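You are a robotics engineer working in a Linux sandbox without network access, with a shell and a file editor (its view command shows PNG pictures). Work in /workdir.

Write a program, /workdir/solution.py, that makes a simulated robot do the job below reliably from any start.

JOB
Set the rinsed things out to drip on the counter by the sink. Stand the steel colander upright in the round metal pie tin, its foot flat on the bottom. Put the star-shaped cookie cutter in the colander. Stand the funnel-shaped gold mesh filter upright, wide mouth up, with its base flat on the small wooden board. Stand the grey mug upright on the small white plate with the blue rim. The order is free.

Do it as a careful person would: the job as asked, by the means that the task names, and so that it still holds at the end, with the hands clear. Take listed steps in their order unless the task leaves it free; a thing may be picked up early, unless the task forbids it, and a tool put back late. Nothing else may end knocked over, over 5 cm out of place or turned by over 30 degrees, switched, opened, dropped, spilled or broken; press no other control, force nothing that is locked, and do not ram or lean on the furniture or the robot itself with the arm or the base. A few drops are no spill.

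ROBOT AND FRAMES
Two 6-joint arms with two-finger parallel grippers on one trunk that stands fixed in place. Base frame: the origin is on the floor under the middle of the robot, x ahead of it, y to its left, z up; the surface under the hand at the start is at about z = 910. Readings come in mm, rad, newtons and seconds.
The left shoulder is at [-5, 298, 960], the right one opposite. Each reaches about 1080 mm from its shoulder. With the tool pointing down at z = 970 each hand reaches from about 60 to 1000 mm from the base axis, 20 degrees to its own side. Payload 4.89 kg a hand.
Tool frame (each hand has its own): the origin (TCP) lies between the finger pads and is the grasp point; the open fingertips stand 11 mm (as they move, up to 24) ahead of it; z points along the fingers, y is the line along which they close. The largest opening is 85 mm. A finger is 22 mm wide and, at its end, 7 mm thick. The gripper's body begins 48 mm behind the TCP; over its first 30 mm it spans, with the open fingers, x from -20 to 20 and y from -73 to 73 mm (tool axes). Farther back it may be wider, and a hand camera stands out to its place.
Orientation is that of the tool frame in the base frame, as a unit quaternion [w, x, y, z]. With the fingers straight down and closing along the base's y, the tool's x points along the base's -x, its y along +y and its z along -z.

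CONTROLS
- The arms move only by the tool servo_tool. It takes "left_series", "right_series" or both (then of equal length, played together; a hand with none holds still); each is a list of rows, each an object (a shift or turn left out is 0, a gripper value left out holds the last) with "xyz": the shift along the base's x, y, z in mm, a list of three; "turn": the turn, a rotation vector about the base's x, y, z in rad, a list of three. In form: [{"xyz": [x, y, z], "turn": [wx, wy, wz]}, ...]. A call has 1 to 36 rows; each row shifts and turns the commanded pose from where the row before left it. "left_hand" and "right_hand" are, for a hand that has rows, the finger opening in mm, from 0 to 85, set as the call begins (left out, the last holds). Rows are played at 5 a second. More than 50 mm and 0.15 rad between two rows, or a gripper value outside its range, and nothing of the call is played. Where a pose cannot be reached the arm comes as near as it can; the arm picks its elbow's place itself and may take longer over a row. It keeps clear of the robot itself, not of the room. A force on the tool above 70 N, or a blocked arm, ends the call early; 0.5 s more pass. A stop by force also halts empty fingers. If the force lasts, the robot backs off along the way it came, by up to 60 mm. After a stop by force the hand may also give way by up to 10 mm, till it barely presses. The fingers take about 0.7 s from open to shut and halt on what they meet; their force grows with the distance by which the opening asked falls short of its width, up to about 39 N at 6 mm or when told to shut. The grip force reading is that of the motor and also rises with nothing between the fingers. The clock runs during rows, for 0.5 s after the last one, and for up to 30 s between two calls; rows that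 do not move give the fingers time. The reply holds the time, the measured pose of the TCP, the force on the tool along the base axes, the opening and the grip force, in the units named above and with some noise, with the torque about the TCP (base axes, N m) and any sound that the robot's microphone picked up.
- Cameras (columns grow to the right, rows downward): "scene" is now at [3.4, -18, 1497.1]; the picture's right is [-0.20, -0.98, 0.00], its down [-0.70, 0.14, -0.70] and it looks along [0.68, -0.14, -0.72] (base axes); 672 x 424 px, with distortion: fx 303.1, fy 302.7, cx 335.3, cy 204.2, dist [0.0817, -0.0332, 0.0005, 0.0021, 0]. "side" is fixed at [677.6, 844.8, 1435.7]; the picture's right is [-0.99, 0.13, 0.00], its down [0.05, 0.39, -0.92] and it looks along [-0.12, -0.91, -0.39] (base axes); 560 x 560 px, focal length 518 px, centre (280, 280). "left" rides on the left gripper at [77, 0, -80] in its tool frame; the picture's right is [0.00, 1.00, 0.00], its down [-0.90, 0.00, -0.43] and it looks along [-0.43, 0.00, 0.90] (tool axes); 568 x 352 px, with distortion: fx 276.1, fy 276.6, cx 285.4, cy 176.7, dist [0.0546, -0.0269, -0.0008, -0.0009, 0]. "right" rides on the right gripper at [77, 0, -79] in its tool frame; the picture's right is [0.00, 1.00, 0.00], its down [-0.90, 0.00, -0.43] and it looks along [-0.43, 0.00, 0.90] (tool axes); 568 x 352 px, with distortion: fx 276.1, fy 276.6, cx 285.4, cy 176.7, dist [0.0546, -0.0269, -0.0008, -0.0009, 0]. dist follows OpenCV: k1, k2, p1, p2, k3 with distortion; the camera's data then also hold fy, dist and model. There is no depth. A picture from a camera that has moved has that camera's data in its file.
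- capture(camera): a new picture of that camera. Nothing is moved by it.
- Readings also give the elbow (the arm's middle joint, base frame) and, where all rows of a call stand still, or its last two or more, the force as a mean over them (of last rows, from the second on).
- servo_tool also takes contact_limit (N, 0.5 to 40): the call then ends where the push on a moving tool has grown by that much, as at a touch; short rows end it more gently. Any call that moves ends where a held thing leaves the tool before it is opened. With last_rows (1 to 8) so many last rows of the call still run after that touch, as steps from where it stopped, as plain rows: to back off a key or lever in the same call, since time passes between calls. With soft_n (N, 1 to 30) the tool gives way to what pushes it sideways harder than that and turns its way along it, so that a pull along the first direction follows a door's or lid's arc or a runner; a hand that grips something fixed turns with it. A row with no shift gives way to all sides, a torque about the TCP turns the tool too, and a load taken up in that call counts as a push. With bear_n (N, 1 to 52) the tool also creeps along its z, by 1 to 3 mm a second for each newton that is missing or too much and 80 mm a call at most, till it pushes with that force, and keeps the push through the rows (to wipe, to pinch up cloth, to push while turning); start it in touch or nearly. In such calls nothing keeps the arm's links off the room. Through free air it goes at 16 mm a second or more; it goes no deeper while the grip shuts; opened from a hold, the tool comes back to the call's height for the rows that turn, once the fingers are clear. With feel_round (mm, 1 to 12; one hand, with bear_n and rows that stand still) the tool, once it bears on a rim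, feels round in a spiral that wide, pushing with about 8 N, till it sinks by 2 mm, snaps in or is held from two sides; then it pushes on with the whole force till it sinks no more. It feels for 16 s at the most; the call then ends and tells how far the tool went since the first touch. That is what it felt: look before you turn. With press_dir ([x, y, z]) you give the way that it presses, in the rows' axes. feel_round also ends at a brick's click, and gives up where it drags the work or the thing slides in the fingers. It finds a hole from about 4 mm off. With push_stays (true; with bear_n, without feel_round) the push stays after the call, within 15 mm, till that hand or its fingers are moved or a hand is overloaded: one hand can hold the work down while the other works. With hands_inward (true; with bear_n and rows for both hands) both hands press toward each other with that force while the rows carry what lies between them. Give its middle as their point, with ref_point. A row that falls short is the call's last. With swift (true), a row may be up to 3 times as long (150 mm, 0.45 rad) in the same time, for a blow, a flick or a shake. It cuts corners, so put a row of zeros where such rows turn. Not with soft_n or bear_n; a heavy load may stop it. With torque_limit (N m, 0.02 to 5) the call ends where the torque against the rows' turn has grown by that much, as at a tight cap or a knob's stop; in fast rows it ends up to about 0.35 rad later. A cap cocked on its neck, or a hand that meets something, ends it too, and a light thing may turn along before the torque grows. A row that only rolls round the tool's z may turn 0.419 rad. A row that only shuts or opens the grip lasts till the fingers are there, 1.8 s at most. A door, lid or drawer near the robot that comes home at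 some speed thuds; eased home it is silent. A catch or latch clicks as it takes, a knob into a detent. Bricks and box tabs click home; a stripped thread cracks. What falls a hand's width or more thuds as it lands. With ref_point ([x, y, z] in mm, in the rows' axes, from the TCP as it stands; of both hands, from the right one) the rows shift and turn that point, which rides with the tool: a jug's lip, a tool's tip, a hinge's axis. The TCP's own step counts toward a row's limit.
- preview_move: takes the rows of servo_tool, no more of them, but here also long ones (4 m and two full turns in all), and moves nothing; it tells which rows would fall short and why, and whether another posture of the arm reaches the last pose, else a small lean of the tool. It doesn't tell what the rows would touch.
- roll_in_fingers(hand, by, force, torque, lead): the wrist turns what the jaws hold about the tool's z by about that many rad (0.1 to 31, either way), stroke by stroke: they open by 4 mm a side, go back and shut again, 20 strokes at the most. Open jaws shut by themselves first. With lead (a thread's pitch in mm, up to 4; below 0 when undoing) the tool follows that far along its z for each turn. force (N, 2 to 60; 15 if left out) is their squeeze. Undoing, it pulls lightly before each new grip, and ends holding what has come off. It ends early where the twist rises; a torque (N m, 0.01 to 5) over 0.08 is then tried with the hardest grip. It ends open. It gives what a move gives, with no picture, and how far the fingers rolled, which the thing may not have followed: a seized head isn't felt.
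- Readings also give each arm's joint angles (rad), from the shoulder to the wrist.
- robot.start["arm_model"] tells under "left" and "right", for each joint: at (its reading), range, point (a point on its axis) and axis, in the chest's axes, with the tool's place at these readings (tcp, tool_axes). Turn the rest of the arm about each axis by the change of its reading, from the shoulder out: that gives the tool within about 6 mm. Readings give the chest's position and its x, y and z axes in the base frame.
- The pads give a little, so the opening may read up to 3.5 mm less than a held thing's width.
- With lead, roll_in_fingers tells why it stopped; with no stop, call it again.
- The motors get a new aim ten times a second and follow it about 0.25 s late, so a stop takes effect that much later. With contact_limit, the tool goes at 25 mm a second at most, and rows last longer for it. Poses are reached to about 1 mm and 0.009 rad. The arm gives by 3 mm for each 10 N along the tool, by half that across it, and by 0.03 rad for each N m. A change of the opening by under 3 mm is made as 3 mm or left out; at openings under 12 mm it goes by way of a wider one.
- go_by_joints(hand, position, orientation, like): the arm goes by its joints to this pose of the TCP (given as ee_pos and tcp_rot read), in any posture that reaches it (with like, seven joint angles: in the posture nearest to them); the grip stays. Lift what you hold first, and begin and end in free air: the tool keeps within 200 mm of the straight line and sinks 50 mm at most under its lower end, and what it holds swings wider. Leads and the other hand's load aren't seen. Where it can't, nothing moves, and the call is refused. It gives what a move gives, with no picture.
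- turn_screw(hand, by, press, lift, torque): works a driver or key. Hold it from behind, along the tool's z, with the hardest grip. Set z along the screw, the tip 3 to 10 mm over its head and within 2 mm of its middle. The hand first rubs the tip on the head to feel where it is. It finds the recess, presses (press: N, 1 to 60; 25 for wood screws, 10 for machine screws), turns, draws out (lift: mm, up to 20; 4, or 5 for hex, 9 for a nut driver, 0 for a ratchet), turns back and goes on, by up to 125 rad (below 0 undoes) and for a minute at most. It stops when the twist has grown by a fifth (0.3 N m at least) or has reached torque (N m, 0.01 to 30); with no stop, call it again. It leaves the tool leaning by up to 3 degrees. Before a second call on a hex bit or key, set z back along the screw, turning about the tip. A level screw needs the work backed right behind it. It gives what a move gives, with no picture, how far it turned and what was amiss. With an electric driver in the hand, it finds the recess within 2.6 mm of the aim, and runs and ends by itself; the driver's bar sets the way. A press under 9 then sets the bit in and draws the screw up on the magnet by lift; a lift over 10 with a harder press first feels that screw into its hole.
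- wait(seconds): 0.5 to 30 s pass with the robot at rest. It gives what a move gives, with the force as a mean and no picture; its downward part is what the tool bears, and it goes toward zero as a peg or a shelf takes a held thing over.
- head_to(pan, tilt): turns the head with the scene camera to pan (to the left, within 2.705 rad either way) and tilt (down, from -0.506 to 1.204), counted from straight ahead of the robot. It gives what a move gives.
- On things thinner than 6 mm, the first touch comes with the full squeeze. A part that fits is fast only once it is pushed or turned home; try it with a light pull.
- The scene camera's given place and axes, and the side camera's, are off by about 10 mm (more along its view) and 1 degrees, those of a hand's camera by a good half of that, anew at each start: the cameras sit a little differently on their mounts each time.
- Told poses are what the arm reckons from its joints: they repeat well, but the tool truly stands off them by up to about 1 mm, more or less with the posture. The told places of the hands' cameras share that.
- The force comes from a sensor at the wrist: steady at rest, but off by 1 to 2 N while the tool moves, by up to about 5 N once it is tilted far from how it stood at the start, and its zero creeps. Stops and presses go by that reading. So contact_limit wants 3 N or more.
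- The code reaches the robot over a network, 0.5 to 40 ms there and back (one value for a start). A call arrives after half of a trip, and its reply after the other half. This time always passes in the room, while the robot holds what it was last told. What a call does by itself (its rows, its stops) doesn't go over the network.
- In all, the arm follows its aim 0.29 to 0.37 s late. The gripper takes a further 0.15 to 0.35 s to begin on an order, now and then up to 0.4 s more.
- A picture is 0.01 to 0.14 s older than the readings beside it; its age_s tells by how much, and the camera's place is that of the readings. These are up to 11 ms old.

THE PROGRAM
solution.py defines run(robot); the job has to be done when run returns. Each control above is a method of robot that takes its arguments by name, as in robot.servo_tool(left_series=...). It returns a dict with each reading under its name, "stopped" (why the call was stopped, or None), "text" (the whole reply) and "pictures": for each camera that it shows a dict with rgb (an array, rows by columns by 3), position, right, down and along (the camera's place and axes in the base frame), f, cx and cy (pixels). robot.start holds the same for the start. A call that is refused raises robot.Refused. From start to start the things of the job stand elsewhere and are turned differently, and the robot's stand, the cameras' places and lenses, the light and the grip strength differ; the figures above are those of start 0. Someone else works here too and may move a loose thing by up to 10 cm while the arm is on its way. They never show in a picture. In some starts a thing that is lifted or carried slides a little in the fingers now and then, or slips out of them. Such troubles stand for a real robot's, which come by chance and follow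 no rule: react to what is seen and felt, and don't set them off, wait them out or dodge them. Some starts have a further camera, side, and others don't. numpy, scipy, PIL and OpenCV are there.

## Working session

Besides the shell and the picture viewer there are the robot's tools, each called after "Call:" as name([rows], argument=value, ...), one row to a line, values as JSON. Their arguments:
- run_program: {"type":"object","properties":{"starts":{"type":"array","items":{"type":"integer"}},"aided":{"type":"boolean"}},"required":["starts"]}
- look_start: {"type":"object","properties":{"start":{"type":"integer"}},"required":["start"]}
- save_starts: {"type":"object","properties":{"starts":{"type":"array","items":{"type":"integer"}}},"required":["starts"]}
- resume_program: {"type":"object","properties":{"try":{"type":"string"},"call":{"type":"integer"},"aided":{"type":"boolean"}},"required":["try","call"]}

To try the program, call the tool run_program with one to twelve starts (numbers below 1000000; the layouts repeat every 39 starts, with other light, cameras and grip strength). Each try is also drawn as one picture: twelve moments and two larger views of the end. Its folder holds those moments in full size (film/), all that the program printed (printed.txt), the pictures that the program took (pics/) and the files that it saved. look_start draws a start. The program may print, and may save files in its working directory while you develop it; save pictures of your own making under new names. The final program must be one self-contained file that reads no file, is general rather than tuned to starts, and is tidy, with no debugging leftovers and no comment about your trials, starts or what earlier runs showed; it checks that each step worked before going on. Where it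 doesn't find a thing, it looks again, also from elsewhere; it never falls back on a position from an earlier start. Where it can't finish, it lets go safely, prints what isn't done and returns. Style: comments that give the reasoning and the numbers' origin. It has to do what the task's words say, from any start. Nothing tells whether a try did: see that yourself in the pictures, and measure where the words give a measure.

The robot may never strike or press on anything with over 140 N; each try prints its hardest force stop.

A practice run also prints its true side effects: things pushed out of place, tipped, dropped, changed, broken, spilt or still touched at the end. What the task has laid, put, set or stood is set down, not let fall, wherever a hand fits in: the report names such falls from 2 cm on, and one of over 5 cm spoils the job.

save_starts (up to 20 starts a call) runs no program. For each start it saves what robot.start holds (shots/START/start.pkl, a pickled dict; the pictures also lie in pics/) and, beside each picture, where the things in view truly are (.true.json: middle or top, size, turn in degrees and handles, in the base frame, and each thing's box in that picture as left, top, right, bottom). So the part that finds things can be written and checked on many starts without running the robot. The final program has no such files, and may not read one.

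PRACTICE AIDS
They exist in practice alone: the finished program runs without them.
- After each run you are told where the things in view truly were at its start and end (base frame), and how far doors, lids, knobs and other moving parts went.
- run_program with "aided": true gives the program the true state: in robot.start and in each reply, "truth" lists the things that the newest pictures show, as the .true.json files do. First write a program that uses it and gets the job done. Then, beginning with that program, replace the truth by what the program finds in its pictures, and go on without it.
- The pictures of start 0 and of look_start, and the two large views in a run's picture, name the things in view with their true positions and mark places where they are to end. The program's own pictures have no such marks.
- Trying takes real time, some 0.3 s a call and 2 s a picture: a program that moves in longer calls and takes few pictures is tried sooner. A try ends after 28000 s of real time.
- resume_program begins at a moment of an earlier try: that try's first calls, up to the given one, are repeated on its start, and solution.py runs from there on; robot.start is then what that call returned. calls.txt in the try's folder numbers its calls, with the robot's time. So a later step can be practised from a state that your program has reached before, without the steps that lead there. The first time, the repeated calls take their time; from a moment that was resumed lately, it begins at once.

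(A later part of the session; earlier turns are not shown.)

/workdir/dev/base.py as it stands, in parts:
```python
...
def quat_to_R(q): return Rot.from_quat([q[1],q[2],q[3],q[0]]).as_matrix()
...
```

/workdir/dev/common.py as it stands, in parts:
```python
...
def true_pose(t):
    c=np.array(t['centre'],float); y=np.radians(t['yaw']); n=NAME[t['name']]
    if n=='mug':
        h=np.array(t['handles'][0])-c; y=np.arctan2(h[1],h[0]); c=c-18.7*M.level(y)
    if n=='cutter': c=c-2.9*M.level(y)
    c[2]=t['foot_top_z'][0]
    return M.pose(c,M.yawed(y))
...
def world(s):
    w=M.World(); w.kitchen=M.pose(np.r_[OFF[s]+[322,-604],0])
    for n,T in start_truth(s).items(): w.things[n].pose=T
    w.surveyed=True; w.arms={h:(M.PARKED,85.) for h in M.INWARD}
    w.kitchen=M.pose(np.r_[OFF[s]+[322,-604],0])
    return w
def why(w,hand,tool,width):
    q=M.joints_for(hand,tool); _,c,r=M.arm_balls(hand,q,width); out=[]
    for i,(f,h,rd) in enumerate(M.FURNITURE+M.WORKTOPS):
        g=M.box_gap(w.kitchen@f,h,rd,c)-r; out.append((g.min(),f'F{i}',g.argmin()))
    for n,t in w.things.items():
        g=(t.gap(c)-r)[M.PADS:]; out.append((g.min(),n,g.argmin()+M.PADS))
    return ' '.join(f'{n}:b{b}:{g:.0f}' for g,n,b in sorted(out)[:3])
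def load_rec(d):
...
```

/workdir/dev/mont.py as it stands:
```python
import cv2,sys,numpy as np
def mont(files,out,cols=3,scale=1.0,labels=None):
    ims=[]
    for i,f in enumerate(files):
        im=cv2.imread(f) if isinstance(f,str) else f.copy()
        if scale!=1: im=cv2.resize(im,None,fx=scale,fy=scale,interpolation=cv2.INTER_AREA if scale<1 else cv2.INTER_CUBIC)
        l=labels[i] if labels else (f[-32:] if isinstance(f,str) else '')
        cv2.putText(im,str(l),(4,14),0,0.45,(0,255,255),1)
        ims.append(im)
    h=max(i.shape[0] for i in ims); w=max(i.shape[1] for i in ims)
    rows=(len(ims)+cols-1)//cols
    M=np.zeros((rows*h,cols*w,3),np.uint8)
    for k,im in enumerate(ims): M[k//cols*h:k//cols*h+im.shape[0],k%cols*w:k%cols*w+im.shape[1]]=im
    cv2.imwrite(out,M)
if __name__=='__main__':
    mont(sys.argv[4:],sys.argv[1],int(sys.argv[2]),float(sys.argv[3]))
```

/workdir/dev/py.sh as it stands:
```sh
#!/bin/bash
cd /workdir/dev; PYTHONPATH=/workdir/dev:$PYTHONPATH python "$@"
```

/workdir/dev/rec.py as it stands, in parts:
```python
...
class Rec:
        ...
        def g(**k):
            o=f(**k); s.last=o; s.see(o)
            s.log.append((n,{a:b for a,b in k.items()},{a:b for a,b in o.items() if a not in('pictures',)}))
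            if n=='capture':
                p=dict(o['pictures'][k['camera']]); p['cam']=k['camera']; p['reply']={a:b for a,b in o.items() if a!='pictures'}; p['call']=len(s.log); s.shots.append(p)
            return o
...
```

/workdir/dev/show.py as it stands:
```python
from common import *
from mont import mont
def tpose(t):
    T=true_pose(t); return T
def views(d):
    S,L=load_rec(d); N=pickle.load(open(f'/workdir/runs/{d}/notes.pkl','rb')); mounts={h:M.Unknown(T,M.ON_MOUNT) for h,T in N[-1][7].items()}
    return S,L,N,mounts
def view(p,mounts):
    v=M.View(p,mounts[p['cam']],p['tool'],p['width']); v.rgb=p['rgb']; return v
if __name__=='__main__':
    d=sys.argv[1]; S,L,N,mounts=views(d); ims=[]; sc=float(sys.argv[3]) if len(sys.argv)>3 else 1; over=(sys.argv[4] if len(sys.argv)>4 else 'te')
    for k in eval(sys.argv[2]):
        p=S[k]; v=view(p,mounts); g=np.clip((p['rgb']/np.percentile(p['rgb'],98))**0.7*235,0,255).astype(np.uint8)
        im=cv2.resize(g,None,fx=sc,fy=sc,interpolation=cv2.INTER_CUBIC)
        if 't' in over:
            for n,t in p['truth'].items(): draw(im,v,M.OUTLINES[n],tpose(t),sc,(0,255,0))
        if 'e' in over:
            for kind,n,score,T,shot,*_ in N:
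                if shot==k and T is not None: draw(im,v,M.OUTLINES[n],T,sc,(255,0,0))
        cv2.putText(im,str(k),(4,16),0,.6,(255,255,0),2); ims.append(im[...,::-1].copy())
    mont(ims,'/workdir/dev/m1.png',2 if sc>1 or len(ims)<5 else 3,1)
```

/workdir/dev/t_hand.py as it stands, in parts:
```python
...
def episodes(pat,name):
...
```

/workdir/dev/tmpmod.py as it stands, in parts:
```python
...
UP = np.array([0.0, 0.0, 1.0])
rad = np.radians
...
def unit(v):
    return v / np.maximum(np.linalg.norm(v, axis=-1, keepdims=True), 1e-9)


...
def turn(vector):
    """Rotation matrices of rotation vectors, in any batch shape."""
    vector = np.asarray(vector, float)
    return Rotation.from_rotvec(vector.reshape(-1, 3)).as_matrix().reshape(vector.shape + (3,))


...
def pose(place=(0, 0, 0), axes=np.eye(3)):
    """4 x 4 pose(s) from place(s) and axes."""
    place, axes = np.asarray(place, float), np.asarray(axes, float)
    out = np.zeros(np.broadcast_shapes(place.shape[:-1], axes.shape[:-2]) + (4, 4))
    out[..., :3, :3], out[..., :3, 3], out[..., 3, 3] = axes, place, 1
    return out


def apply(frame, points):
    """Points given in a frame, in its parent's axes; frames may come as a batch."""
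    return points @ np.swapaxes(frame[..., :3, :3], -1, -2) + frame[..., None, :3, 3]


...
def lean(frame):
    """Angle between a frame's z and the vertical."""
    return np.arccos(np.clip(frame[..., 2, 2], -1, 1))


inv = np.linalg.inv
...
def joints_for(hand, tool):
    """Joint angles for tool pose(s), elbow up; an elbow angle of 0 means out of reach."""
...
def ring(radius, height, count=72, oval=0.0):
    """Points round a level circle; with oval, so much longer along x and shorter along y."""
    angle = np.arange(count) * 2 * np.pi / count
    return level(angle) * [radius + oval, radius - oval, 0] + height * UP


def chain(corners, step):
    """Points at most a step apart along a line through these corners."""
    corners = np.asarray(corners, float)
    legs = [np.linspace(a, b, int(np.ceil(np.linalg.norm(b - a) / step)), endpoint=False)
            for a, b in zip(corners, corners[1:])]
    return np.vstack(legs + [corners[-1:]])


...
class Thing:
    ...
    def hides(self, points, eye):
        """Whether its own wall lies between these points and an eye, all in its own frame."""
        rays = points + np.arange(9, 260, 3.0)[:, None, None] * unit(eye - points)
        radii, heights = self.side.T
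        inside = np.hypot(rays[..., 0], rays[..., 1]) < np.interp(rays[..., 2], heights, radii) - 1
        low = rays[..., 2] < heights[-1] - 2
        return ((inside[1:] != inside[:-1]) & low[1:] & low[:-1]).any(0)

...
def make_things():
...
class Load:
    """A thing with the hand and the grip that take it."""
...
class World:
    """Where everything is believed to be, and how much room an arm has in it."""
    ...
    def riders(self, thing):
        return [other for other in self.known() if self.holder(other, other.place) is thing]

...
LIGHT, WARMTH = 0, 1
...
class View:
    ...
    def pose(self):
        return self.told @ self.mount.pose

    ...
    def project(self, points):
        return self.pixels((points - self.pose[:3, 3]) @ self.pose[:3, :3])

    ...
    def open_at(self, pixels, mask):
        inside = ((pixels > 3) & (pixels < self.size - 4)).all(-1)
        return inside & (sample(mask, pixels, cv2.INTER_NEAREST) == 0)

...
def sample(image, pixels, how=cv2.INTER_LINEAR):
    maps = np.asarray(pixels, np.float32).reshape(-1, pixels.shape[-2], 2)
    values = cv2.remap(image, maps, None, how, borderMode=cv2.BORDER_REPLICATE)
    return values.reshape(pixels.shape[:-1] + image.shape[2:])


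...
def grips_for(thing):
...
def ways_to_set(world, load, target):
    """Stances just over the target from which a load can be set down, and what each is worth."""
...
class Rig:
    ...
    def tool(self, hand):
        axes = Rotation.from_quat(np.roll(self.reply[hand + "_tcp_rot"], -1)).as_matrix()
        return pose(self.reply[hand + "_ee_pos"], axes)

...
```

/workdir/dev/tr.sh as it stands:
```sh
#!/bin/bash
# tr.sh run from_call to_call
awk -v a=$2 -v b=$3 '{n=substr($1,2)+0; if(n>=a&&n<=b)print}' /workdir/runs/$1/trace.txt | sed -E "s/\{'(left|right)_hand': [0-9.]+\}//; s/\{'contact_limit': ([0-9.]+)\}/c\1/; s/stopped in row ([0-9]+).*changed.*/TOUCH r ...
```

```bash
cd /workdir/dev; cat > /tmp/t5.py <<'EOF'
from t_hand import *
from tmpmod import ring,chain,apply,inv,pose,turn,UP,sample,LIGHT,unit,rad
import itertools
E=episodes('01[01]_*','colander'); th=M.make_things()['colander']
BOWL=np.vstack([ring(r,z,int(1.5*r)+1) for r,z in chain([(0,19),(52,19),(76,38),(91,58),(102,84),(111,116)],4)])
def grey(v,sig):
    l=v.channels[...,LIGHT]; d=l-cv2.GaussianBlur(l,(0,0),sig); return np.uint8(127+127*np.tanh(d/GAIN))
def track(v0,T0,v1,dbg=None):
    g0,g1=grey(v0,SIG),grey(v1,SIG); px=v0.project(apply(T0,BOWL)); eye=(inv(T0)@v0.pose)[:3,3]
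    ok=v0.open_at(px,cv2.dilate(v0.blocked|v1.blocked,np.ones((11,11)))); P=BOWL[ok]; px=px[ok]
    ok=~th.hides(P,eye); P=P[ok]; px=px[ok]
    q=sample(cv2.cornerMinEigenVal(g0,7),px); i=np.argsort(-q)[:len(q)//4]; P=P[i]; px=px[i]
    pinch=v1.tool@pose(14*UP); held=inv(v0.tool@pose(14*UP))@T0
    K=np.array([[v1.focal[0],0,v1.middle[0]],[0,v1.focal[1],v1.middle[1]],[0,0,1]])
    down=-(v1.tool)[2,:3]; lever=unit(np.cross(held[:3,3],down)); down=unit(down*[1,0,1]); out=[]
    for slide,sag in itertools.product((0,7,14,21),rad([0,5,10,15])):
        T=pinch@pose(slide*down,turn(sag*lever))@held
        for lev in LEV:
            p1=cv2.calcOpticalFlowPyrLK(g0,g1,px,v1.project(apply(T,P)),winSize=(WIN,WIN),maxLevel=lev,flags=cv2.OPTFLOW_USE_INITIAL_FLOW)[0]
            ok,rv,tv,inl=cv2.solvePnPRansac(P,p1,K,np.array(v1.lens),reprojectionError=1.5,iterationsCount=200)
            if ok: T=v1.pose@pose(tv.ravel(),turn(rv.ravel()))
        s=len(inl)/len(P) if ok else 0; out.append((s,T))
        if s>.5: break
    if len(out)>1 and len(sys.argv)>2: print('   ',np.round([o[0] for o in out],2).tolist())
    s,T=max(out,key=lambda o:o[0])
    return T,s,0
if __name__=='__main__':
  for SIG,GAIN,WIN,LEV in eval(sys.argv[1]):
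    A=[]; SC=[]
    for ep in E:
        v0,T=ep['v0'],ep['T']; errs=[]; sc=[]
        for v,t,k in ep['V'][:7]:
            T,s,x=track(v0,T,v); v0=v; sc.append(s)
            errs.append(np.r_[apply(T,np.array([[0,0,t['size'][2]/2]]))[0]-t['centre'],np.degrees(M.lean(T))-t['tilt']])
        errs=np.array(errs); A+=list(errs); SC+=sc
        if len(sys.argv)>2 and (min(sc)<.5 or np.abs(errs).max()>3): print(ep['d'],len(errs),'first',errs[0],'last',errs[-1],'max',np.abs(errs).max(0),'score %.2f %.2f'%(min(sc),np.mean(sc)),[t['tilt'] for v,t,k in ep['V']])
    a=np.array(A); print(SIG,GAIN,WIN,LEV,'rms',np.sqrt((a**2).mean(0)),'mean',a.mean(0),'max',np.abs(a).max(0),np.round(sorted(SC)[:6],2).tolist(),flush=True)
EOF
time ./py.sh /tmp/t5.py "[(6,.4,21,(3,0)),(8,.5,21,(3,1))]" v; python show.py 010_start4 "[k for k in range(99) if k in [s for kd,n,sc,T,s,*_ in N if kd=='load' and n=='colander'][:4]]" 1 x
```

```text
    [0.1, 0.18, 0.18, 0.16, 0.09, 0.18, 0.19, 0.17, 0.1, 0.18, 0.1, 0.16, 0.1, 0.18, 0.17, 0.1]
010_start4 4 first [ 1.5 -0.   1.2 -0.2] last [ -0.4 -10.5  14.9  -1.8] max [ 1.7 10.6 15.6  1.8] score 0.19 0.67 [1, 2, 10, 6]
6 0.4 21 (3, 0) rms [1.  1.6 2.  0.4] mean [ 0.8 -0.3  0.3 -0. ] max [ 2.2 10.6 15.6  1.8] [0.19, 0.57, 0.61, 0.62, 0.69, 0.71]
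    [0.03, 0.13, 0.1, 0.15, 0.03, 0.11, 0.1, 0.1, 0.06, 0.11, 0.1, 0.21, 0.1, 0.11, 0.11, 0.25]
010_start4 4 first [ 1.5  0.2  1.3 -0.3] last [ 2.2  0.3 -0.3  0.3] max [2.2 0.4 1.3 0.7] score 0.25 0.67 [1, 2, 10, 6]
8 0.5 21 (3, 1) rms [1.  0.8 0.5 0.3] mean [ 0.8 -0.1  0.1 -0. ] max [2.2 2.1 1.3 0.7] [0.25, 0.5, 0.52, 0.55, 0.61, 0.66]
real	0m13.471s
user	0m14.516s
sys	0m1.053s
```

View /workdir/dev/m1.png

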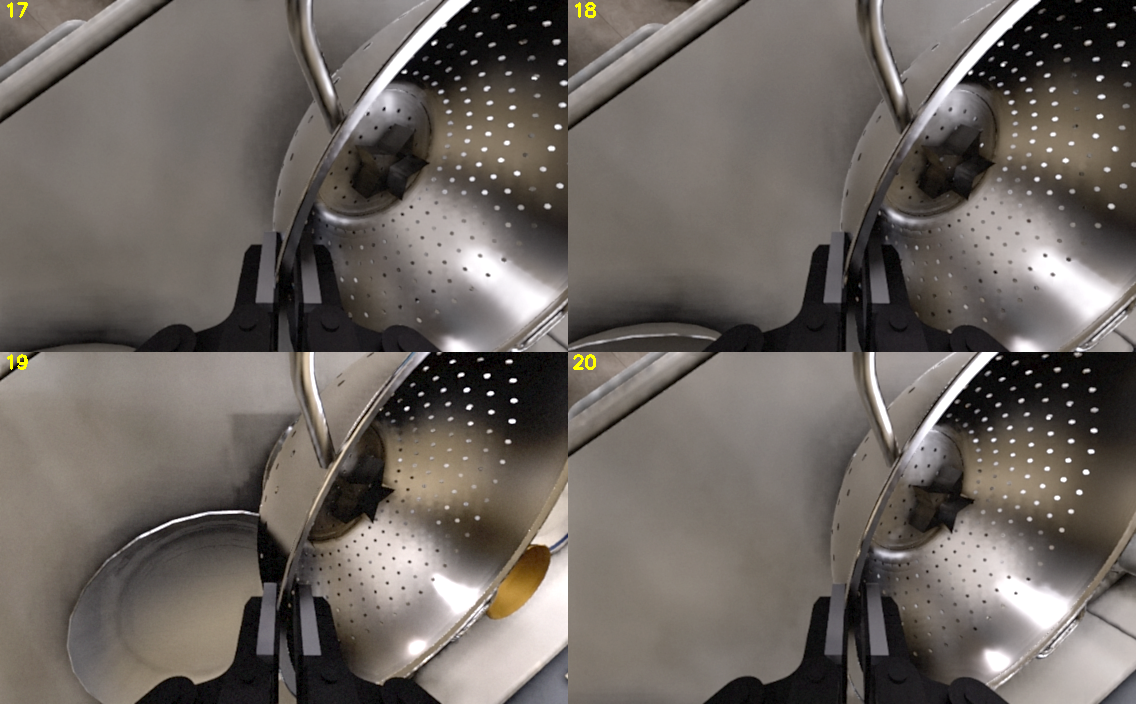

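```bash
cd /workdir/dev; bash tr.sh 011_start7 106 130 175; echo; bash tr.sh 011_start4 117 136 175; grep -E "^ *12[0-5]" ../runs/011_start7/calls.txt | cut -c1-150 | head -3
```

```text
#106 t186.4 r n8 c4.0 -> [845.5 -134.3 1020.9] F[-0.6 -1.2 0.0] w34.0 
#107 p44 confirm mug 1.46 at [864.0 -103.4 919.4] yaw -180 err [0.3 0.6 -2.1] true yaw -180
#108 t187.8 r n1 -> [845.6 -134.3 1021.2] F[-0.3 -1.2 0.6] w8.5 
#109 p45 load mug 1.50 at [863.6 -102.7 919.4] yaw -178 lean 0.7 err [0.3 0.6 -2.3] true yaw -178
#110 t189.7 r n5 -> [846.3 -135.0 1041.6] F[-0.6 -1.2 -3.4] w7.9 
#111 p46 load mug 1.46 at [863.8 -104.3 939.1] yaw -178 lean 0.9 err [-0.3 0.6 -2.6] true yaw -178 tilt 1
#112 t191.2 r n3 -> [846.9 -136.0 1051.4] F[-0.8 -1.0 -3.5] w7.9 
#113 p47 load mug 1.47 at [864.4 -104.5 949.1] yaw -178 lean 0.2 err [0.8 1.0 -2.4] true yaw -178 tilt 1
#114 t193.8 r n8 -> [817.7 -244.2 1051.9] F[-0.8 -0.2 -3.7] w7.9 
#115 p48 load mug 1.39 at [842.0 -218.2 949.7] yaw 167 lean 0.4 err [0.0 0.2 -1.7] true yaw 167 tilt 1
#116 t198.3 r n28 -> [802.7 -225.0 1049.9] F[-0.2 -0.1 -3.0] w7.9 
#117 p49 load mug 1.33 at [835.8 -239.6 948.0] yaw 94 lean 0.4 err [-0.7 0.9 -2.5] true yaw 94
#118 t205.5 r n32 c4.0 -> [781.4 -223.1 1032.1] F[-0.3 -0.3 -3.4] w7.9 
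#119 t206.7 r n5 c4.0 -> [781.0 -223.7 1031.7] F[-0.3 -0.8 -3.4] w7.9 
#120 t208.0 r n1 -> [781.2 -223.2 1031.4] F[-0.3 -0.5 -0.7] w33.7 
#121 t209.1 r n8 c8.0 -> [781.0 -223.3 1031.4] F[-0.5 -0.8 -0.4] w33.7 
#128 p50 find mug 0.56 at [823.5 -264.4 918.8] yaw -0 err [28.2 -41.5 -5.7] true yaw 78 tilt 10

#117 t211.2 r n7 -> [799.6 128.9 1054.5] F[1.1 -0.4 -1.5] w34.6 
#118 p46 confirm mug 1.25 at [849.6 149.3 920.5] yaw 110 err [-0.8 -0.1 -1.0] true yaw 110
#119 t213.9 r n8 c4.0 -> [831.1 117.5 1023.0] F[0.5 0.1 -1.1] w34.6 
#120 p47 confirm mug 1.10 at [848.7 149.5 920.2] yaw 112 err [-2.2 -0.1 -1.3] true yaw 110
#121 t215.4 r n1 -> [831.1 117.7 1023.6] F[0.6 0.3 -0.6] w7.7 
#122 p48 load mug 1.32 at [849.2 149.3 917.5] yaw 113 lean 1.0 err [0.2 -1.2 -3.9] true yaw 112 tilt 1
#123 t217.2 r n5 -> [831.6 119.4 1044.4] F[1.0 0.0 -4.6] w7.7 
#124 p49 load mug 1.24 at [848.5 148.2 937.7] yaw 113 lean 0.8 err [-0.3 -1.1 -3.0] true yaw 112 tilt 1
#125 t219.7 r n9 -> [724.1 37.9 1055.5] F[0.7 0.7 -1.7] w0.0 stopped in row 9 (right hand): the held thing left the tool; the commanded pose is now the measured one 
#126 t221.2 r n1 -> [724.2 37.9 1055.5] F[0.9 0.3 -1.3] w33.9 
#127 t223.9 r n8 c8.0 -> [693.6 46.9 1086.3] F[1.1 -0.2 -1.4] w33.9 
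#131 p50 find mug 1.58 at [746.8 68.8 909.9] yaw 0 err [27.5 -14.1 -0.6] true yaw 120
#131 p50 handle mug 0.12 at [746.8 68.8 909.9] yaw 119 err [-0.4 2.1 -0.6] true yaw 120
#131 p50 handle mug 0.12 at [746.8 68.8 909.9] yaw 119 err [-0.4 2.1 -0.6] true yaw 120
#133 p51 find plate 1.91 at [798.2 -96.7 909.8] yaw 0 err [0.2 0.3 0.3] true yaw -11
#135 t252.8 r n28 -> [696.3 47.9 1043.6] F[0.7 -0.4 -1.3] w33.6 
#136 p52 confirm mug 1.38 at [746.0 66.7 910.0] yaw 121 err [-1.6 -0.2 -0.5] true yaw 120
120 208.0 s servo_tool
121 209.1 s servo_tool
122 211.0 s servo_tool
```

```bash
cd /workdir/dev; cat > /tmp/t6.py <<'EOF'
from common import *
np.set_printoptions(precision=2)
S,L=load_rec('011_start7')
for i in (113,115,117,118,120,121,122,123,124):
    n,a,o=L[i]
    if n=='capture': continue
    rows=a.get('right_series') or a.get('left_series'); h='right' if 'right_series' in a else 'left'
    print(i+1,h,len(rows),np.sum([r['xyz'] for r in rows],0),np.sum([r['turn'] for r in rows],0),o['right_ee_pos'],np.array(o['right_joint angles']),o['right_elbow'],o['right_contact_force'])
    T=M.pose(o['right_ee_pos'],quat_to_R(o['right_tcp_rot'])); w=world(7); print('     mine',M.joints_for('right',T),why(w,'right',T,8), '|',[l for l in o['text'].split('\n') if not any(l.startswith(k) for k in ('left','right','t:','chest','head'))][:3])
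EOF
./py.sh /tmp/t6.py | cut -c1-330
```

```text
114 right 8 [ -29.99 -108.01    0.  ] [ 0.   -0.   -0.26] [817.7, -244.2, 1051.9] [0.19 0.53 0.   1.41 2.47 2.03 0.64] [269.0, -372.0, 1326.8] [-0.8, -0.2, -3.7]
     mine [0.19 0.53 1.41 2.48 2.03 0.64] F9:b41:49 F1:b70:59 F2:b70:78 | []
116 right 28 [ 8.98 23.99 -0.4 ] [ 0.   -0.01 -2.15] [802.7, -225.0, 1049.9] [0.26 1.15 0.   0.07 0.81 2.16 2.23] [432.0, -315.0, 1136.0] [-0.2, -0.1, -3.0]
     mine [0.26 1.13 0.09 0.83 2.16 2.23] F9:b79:-25 F1:b72:-1 mug:b52:22 | []
118 right 32 [38.07 26.42  0.46] [-0.    0.01 -1.23] [781.4, -223.1, 1032.1] [0.23 1.16 0.   0.04 0.73 2.03 2.55] [437.9, -324.1, 1129.0] [-0.3, -0.3, -3.4]
     mine [0.23 1.18 0.   0.71 2.03 2.55] F9:b79:-37 F1:b72:-11 mug:b52:14 | ['the right forearm leant on something, up to 52 N', 'hardest press of base, trunk or arm so far: 52 N']
119 right 5 [9.55 0.41 2.81] [-0.   0.1  0. ] [781.0, -223.7, 1031.7] [0.23 1.16 0.   0.04 0.73 2.03 2.55] [438.1, -324.9, 1129.3] [-0.3, -0.8, -3.4]
     mine [0.23 1.18 0.   0.71 2.03 2.55] F9:b79:-37 F1:b72:-12 mug:b52:12 | ['the right forearm leant on something, up to 58 N', 'hardest press of base, trunk or arm so far: 57 N']
121 right 8 [13.91 24.56 37.35] [0. 0. 0.] [781.0, -223.3, 1031.4] [0.23 1.17 0.   0.03 0.73 2.03 2.54] [439.1, -325.0, 1128.0] [-0.5, -0.8, -0.4]
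     mine [0.23 1.18 0.   0.71 2.03 2.55] F9:b79:-37 F1:b72:-12 mug:b52:12 | ['the right forearm leant on something, up to 57 N', 'hardest press of base, trunk or arm so far: 57 N']
122 left 3 [-0.58 -1.96  1.06] [0. 0. 0.] [780.5, -223.8, 1030.4] [0.23 1.15 0.   0.07 0.74 2.03 2.54] [436.1, -325.1, 1133.1] [-0.3, -1.0, -0.3]
     mine [0.23 1.14 0.09 0.76 2.03 2.54] F9:b79:-37 F1:b72:-11 mug:b52:12 | ['the right forearm leant on something, up to 70 N', 'hardest press of base, trunk or arm so far: 70 N', 'stops so far: 1']
123 right 19 [  6.45  43.96 126.66] [0.19 0.79 2.09] [787.5, -214.8, 1037.9] [0.25 1.09 0.   0.18 0.85 2.05 2.14] [422.9, -320.9, 1158.0] [0.2, -0.8, 0.8]
     mine [0.25 1.1  0.16 0.84 2.05 2.14] F9:b79:-28 F1:b72:-7 mug:b53:19 | ['the right forearm leant on something, up to 75 N', 'hardest press of base, trunk or arm so far: 70 N', 'stops so far: 2']
124 right 9 [-225.89   32.31  108.55] [-0.  0.  0.] [770.4, -204.6, 1047.2] [0.27 1.04 0.   0.26 0.85 2.05 2.15] [410.9, -318.0, 1176.0] [-0.1, -0.2, -0.7]
     mine [0.27 1.04 0.25 0.85 2.05 2.15] F9:b79:-13 F1:b72:-2 F2:b72:25 | ['the right forearm leant on something, up to 42 N', 'hardest press of base, trunk or arm so far: 70 N', 'stops so far: 3']
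125 right 7 [-26.59  65.87  19.37] [0.15 0.08 0.51] [743.4, -140.3, 1066.2] [0.35 0.8  0.   0.66 1.22 2.04 1.65] [343.1, -308.0, 1256.9] [0.0, -0.3, -0.2]
     mine [0.35 0.8  0.66 1.21 2.04 1.65] F11:b52:9 F1:b69:27 F2:b68:43 | ['the right forearm leant on something, up to 11 N', 'hardest press of base, trunk or arm so far: 70 N', 'stops so far: 3']
```

View /workdir/runs/011_start7/film.png

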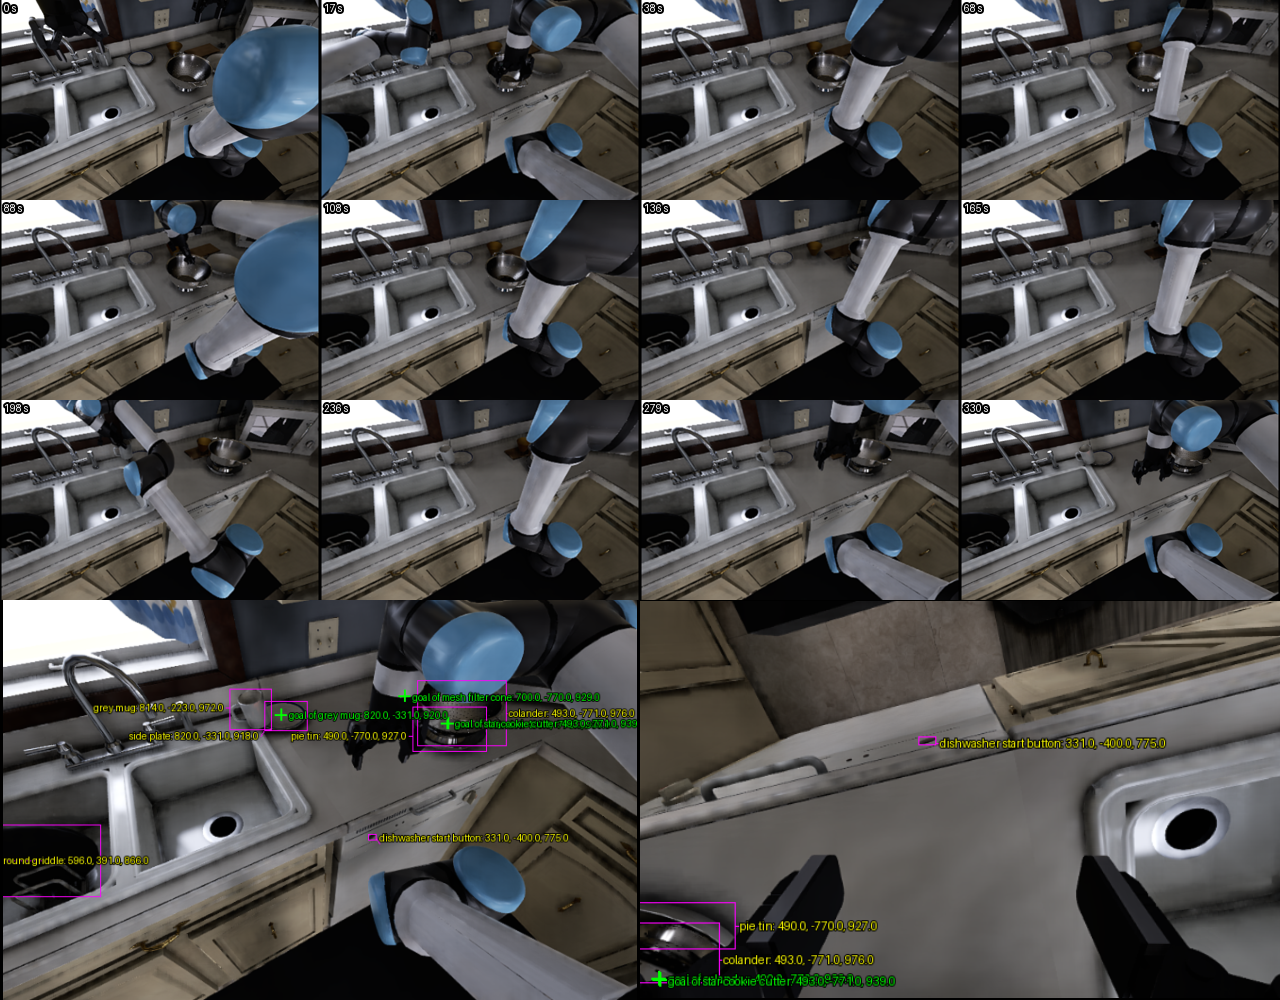

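```bash
cd /workdir/dev; cat > /tmp/t7.py <<'EOF'
from show import *
d='011_start12'; S,L,N,mounts=views(d)
kind,n,score,T,shot,call,poses,_,K=[x for x in N if x[0]=='find' and x[4]==28][0]
w=M.World(); w.kitchen=K; w.surveyed=True; w.arms={h:(M.PARKED,85.) for h in M.INWARD}
for k,P in poses.items(): w.things[k].pose=P
th,tg=w.things['colander'],w.things['pie tin']; g=M.grips_for(th)[0]; ld=M.Load(th,'right',g); ld.in_hand=M.inv(S[28]['tool'])@th.pose
st,v=M.ways_to_set(w,ld,tg); print(v,g.closed,w.riders(th),w.things['cutter'].place,th.place)
print(why(w,'right',S[28]['tool'],5.5))
EOF
./py.sh /tmp/t7.py; grep -h -E "cutter" ../runs/011_start{8,9,10,11,7}/trace.txt | grep -E "confirm|find" | sed -E 's/, / /g; s/ yaw [-0-9]+ lean 0.0//; s/true.*//' | awk '{z=$9+0; if(z>925)print}' | cut -c1-90 | head -70
```

```text
[-inf -inf -inf -inf -inf -inf -inf -inf -inf -inf -inf -inf -inf -inf -inf -inf -inf -inf -inf -inf -inf -inf -inf -inf -inf] 5.521551724137931 [Thing(name='cutter', profile=[(0, 19), (29.5, 19), (29.5, 1)], wall=1.0, floor=0.0, handles=array([], shape=(0, 3), dtype=float64), handle_radius=0.0, pose=array([[   0.8,   -0.5,   -0. ,  404.8],
       [   0.5,    0.8,    0. , -357.3],
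       [  -0. ,   -0. ,    1. ,  993.8],
       [   0. ,    0. ,    0. ,    1. ]]))] [ 404.8 -357.3  993.8] [ 407.3 -359.1  971.5]
colander:b31:2 pie tin:b54:96 cutter:b42:100
#43 p18 confirm cutter 1.29 at [464.3 45.4 932.3] err [-1.7 2.4 0.3] 
#114 p46 confirm cutter 0.51 at [426.9 -275.3 938.3] err [-0.1 2.7 2.3] 
#126 p50 find cutter 0.52 at [432.2 -192.3 937.2] err [5.2 85.7 1.2] 
#128 p51 find cutter 1.13 at [425.3 -276.9 937.1] err [-1.7 1.1 1.1] 
#130 p52 confirm cutter 0.46 at [426.4 -275.3 937.1] err [-0.6 2.7 1.1] 
#42 p18 confirm cutter 1.55 at [427.4 -16.9 933.3] err [0.4 2.1 1.3] 
#132 p55 confirm cutter 0.49 at [425.7 -19.8 933.3] err [-6.3 0.2 1.3] 
#142 p58 find cutter 0.78 at [345.7 -48.5 933.4] err [-86.3 -28.5 1.4] 
#144 p59 find cutter 0.92 at [433.6 -22.7 933.4] err [1.6 -2.7 1.4] 
#176 p71 find cutter 0.74 at [345.4 -50.5 933.4] err [-86.6 -30.5 1.4] 
#178 p72 find cutter 1.30 at [431.0 -17.8 933.4] err [-1.0 2.2 1.4] 
#226 p93 confirm cutter 0.38 at [454.2 -19.4 933.3] err [12.2 0.6 1.3] 
#54 p20 confirm cutter 1.36 at [449.0 -106.5 933.0] err [-1.0 -3.5 1.0] 
#126 p49 confirm cutter 0.70 at [425.5 -461.5 937.9] err [-0.5 -2.5 1.9] 
#51 p21 confirm cutter 1.38 at [543.1 -123.2 933.0] err [-0.9 2.8 1.0] 
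#146 p60 confirm cutter 0.88 at [541.1 -120.3 933.5] err [-1.9 2.7 1.5] 
#182 p75 confirm cutter 0.58 at [427.0 -536.6 938.3] err [0.0 2.4 2.3] 
#48 p20 confirm cutter 1.13 at [466.7 -461.5 933.0] err [4.7 1.5 1.0] 
#147 p58 confirm cutter 0.59 at [493.4 -770.3 938.2] err [4.4 1.7 2.2] 
#153 p61 find cutter 0.84 at [542.8 -846.3 936.5] err [53.8 -74.3 0.5] 
#155 p62 find cutter 0.93 at [491.9 -770.2 936.4] err [2.9 1.8 0.4] 
#160 p63 find cutter 0.93 at [491.9 -770.2 936.4] err [2.9 1.8 0.4] 
#168 p66 find cutter 1.17 at [492.8 -770.3 936.2] err [3.8 1.7 0.2] 
#170 p67 confirm cutter 0.48 at [492.4 -770.5 936.2] err [3.4 1.5 0.2] 
```

```bash
cd /workdir/dev; cat > t_crop.py <<'EOF'
from show import *
ims=[]
for d in sorted(glob.glob('/workdir/runs/'+sys.argv[1])):
    d=os.path.basename(d); S,L,N,mounts=views(d); seen=set()
    for kind,n,score,T,shot,call,poses,*_ in N:
        if n=='cutter' and kind in('confirm','find') and T is not None and T[2,3]>925 and shot not in seen and 'cutter' in S[shot]['truth']:
            seen.add(shot); p=S[shot]; v=view(p,mounts); Tt=true_pose(p['truth']['cutter']); c=Tt[:3,3]+[0,0,10]
            u=v.project(c[None])[0]; e=v.pose[:3,3]-c; dist=np.linalg.norm(e); h=int(65*276/dist)
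            g=np.clip((p['rgb']/np.percentile(p['rgb'],98))**0.7*235,0,255).astype(np.uint8)
            im=cv2.resize(cv2.getRectSubPix(g,(2*h,2*h),(float(u[0]),float(u[1]))),(190,190),interpolation=cv2.INTER_CUBIC)
            cv2.putText(im,f'{d[9:]}/{shot} {score:.2f} {np.degrees(np.arccos(e[2]/dist)):.0f}d {dist:.0f}',(2,12),0,.42,(255,255,0),1); ims.append(im[...,::-1].copy())
mont(ims[:32],'/workdir/dev/m1.png',8,1)
EOF
python t_crop.py '011_*'
```

```text
(no output)
```

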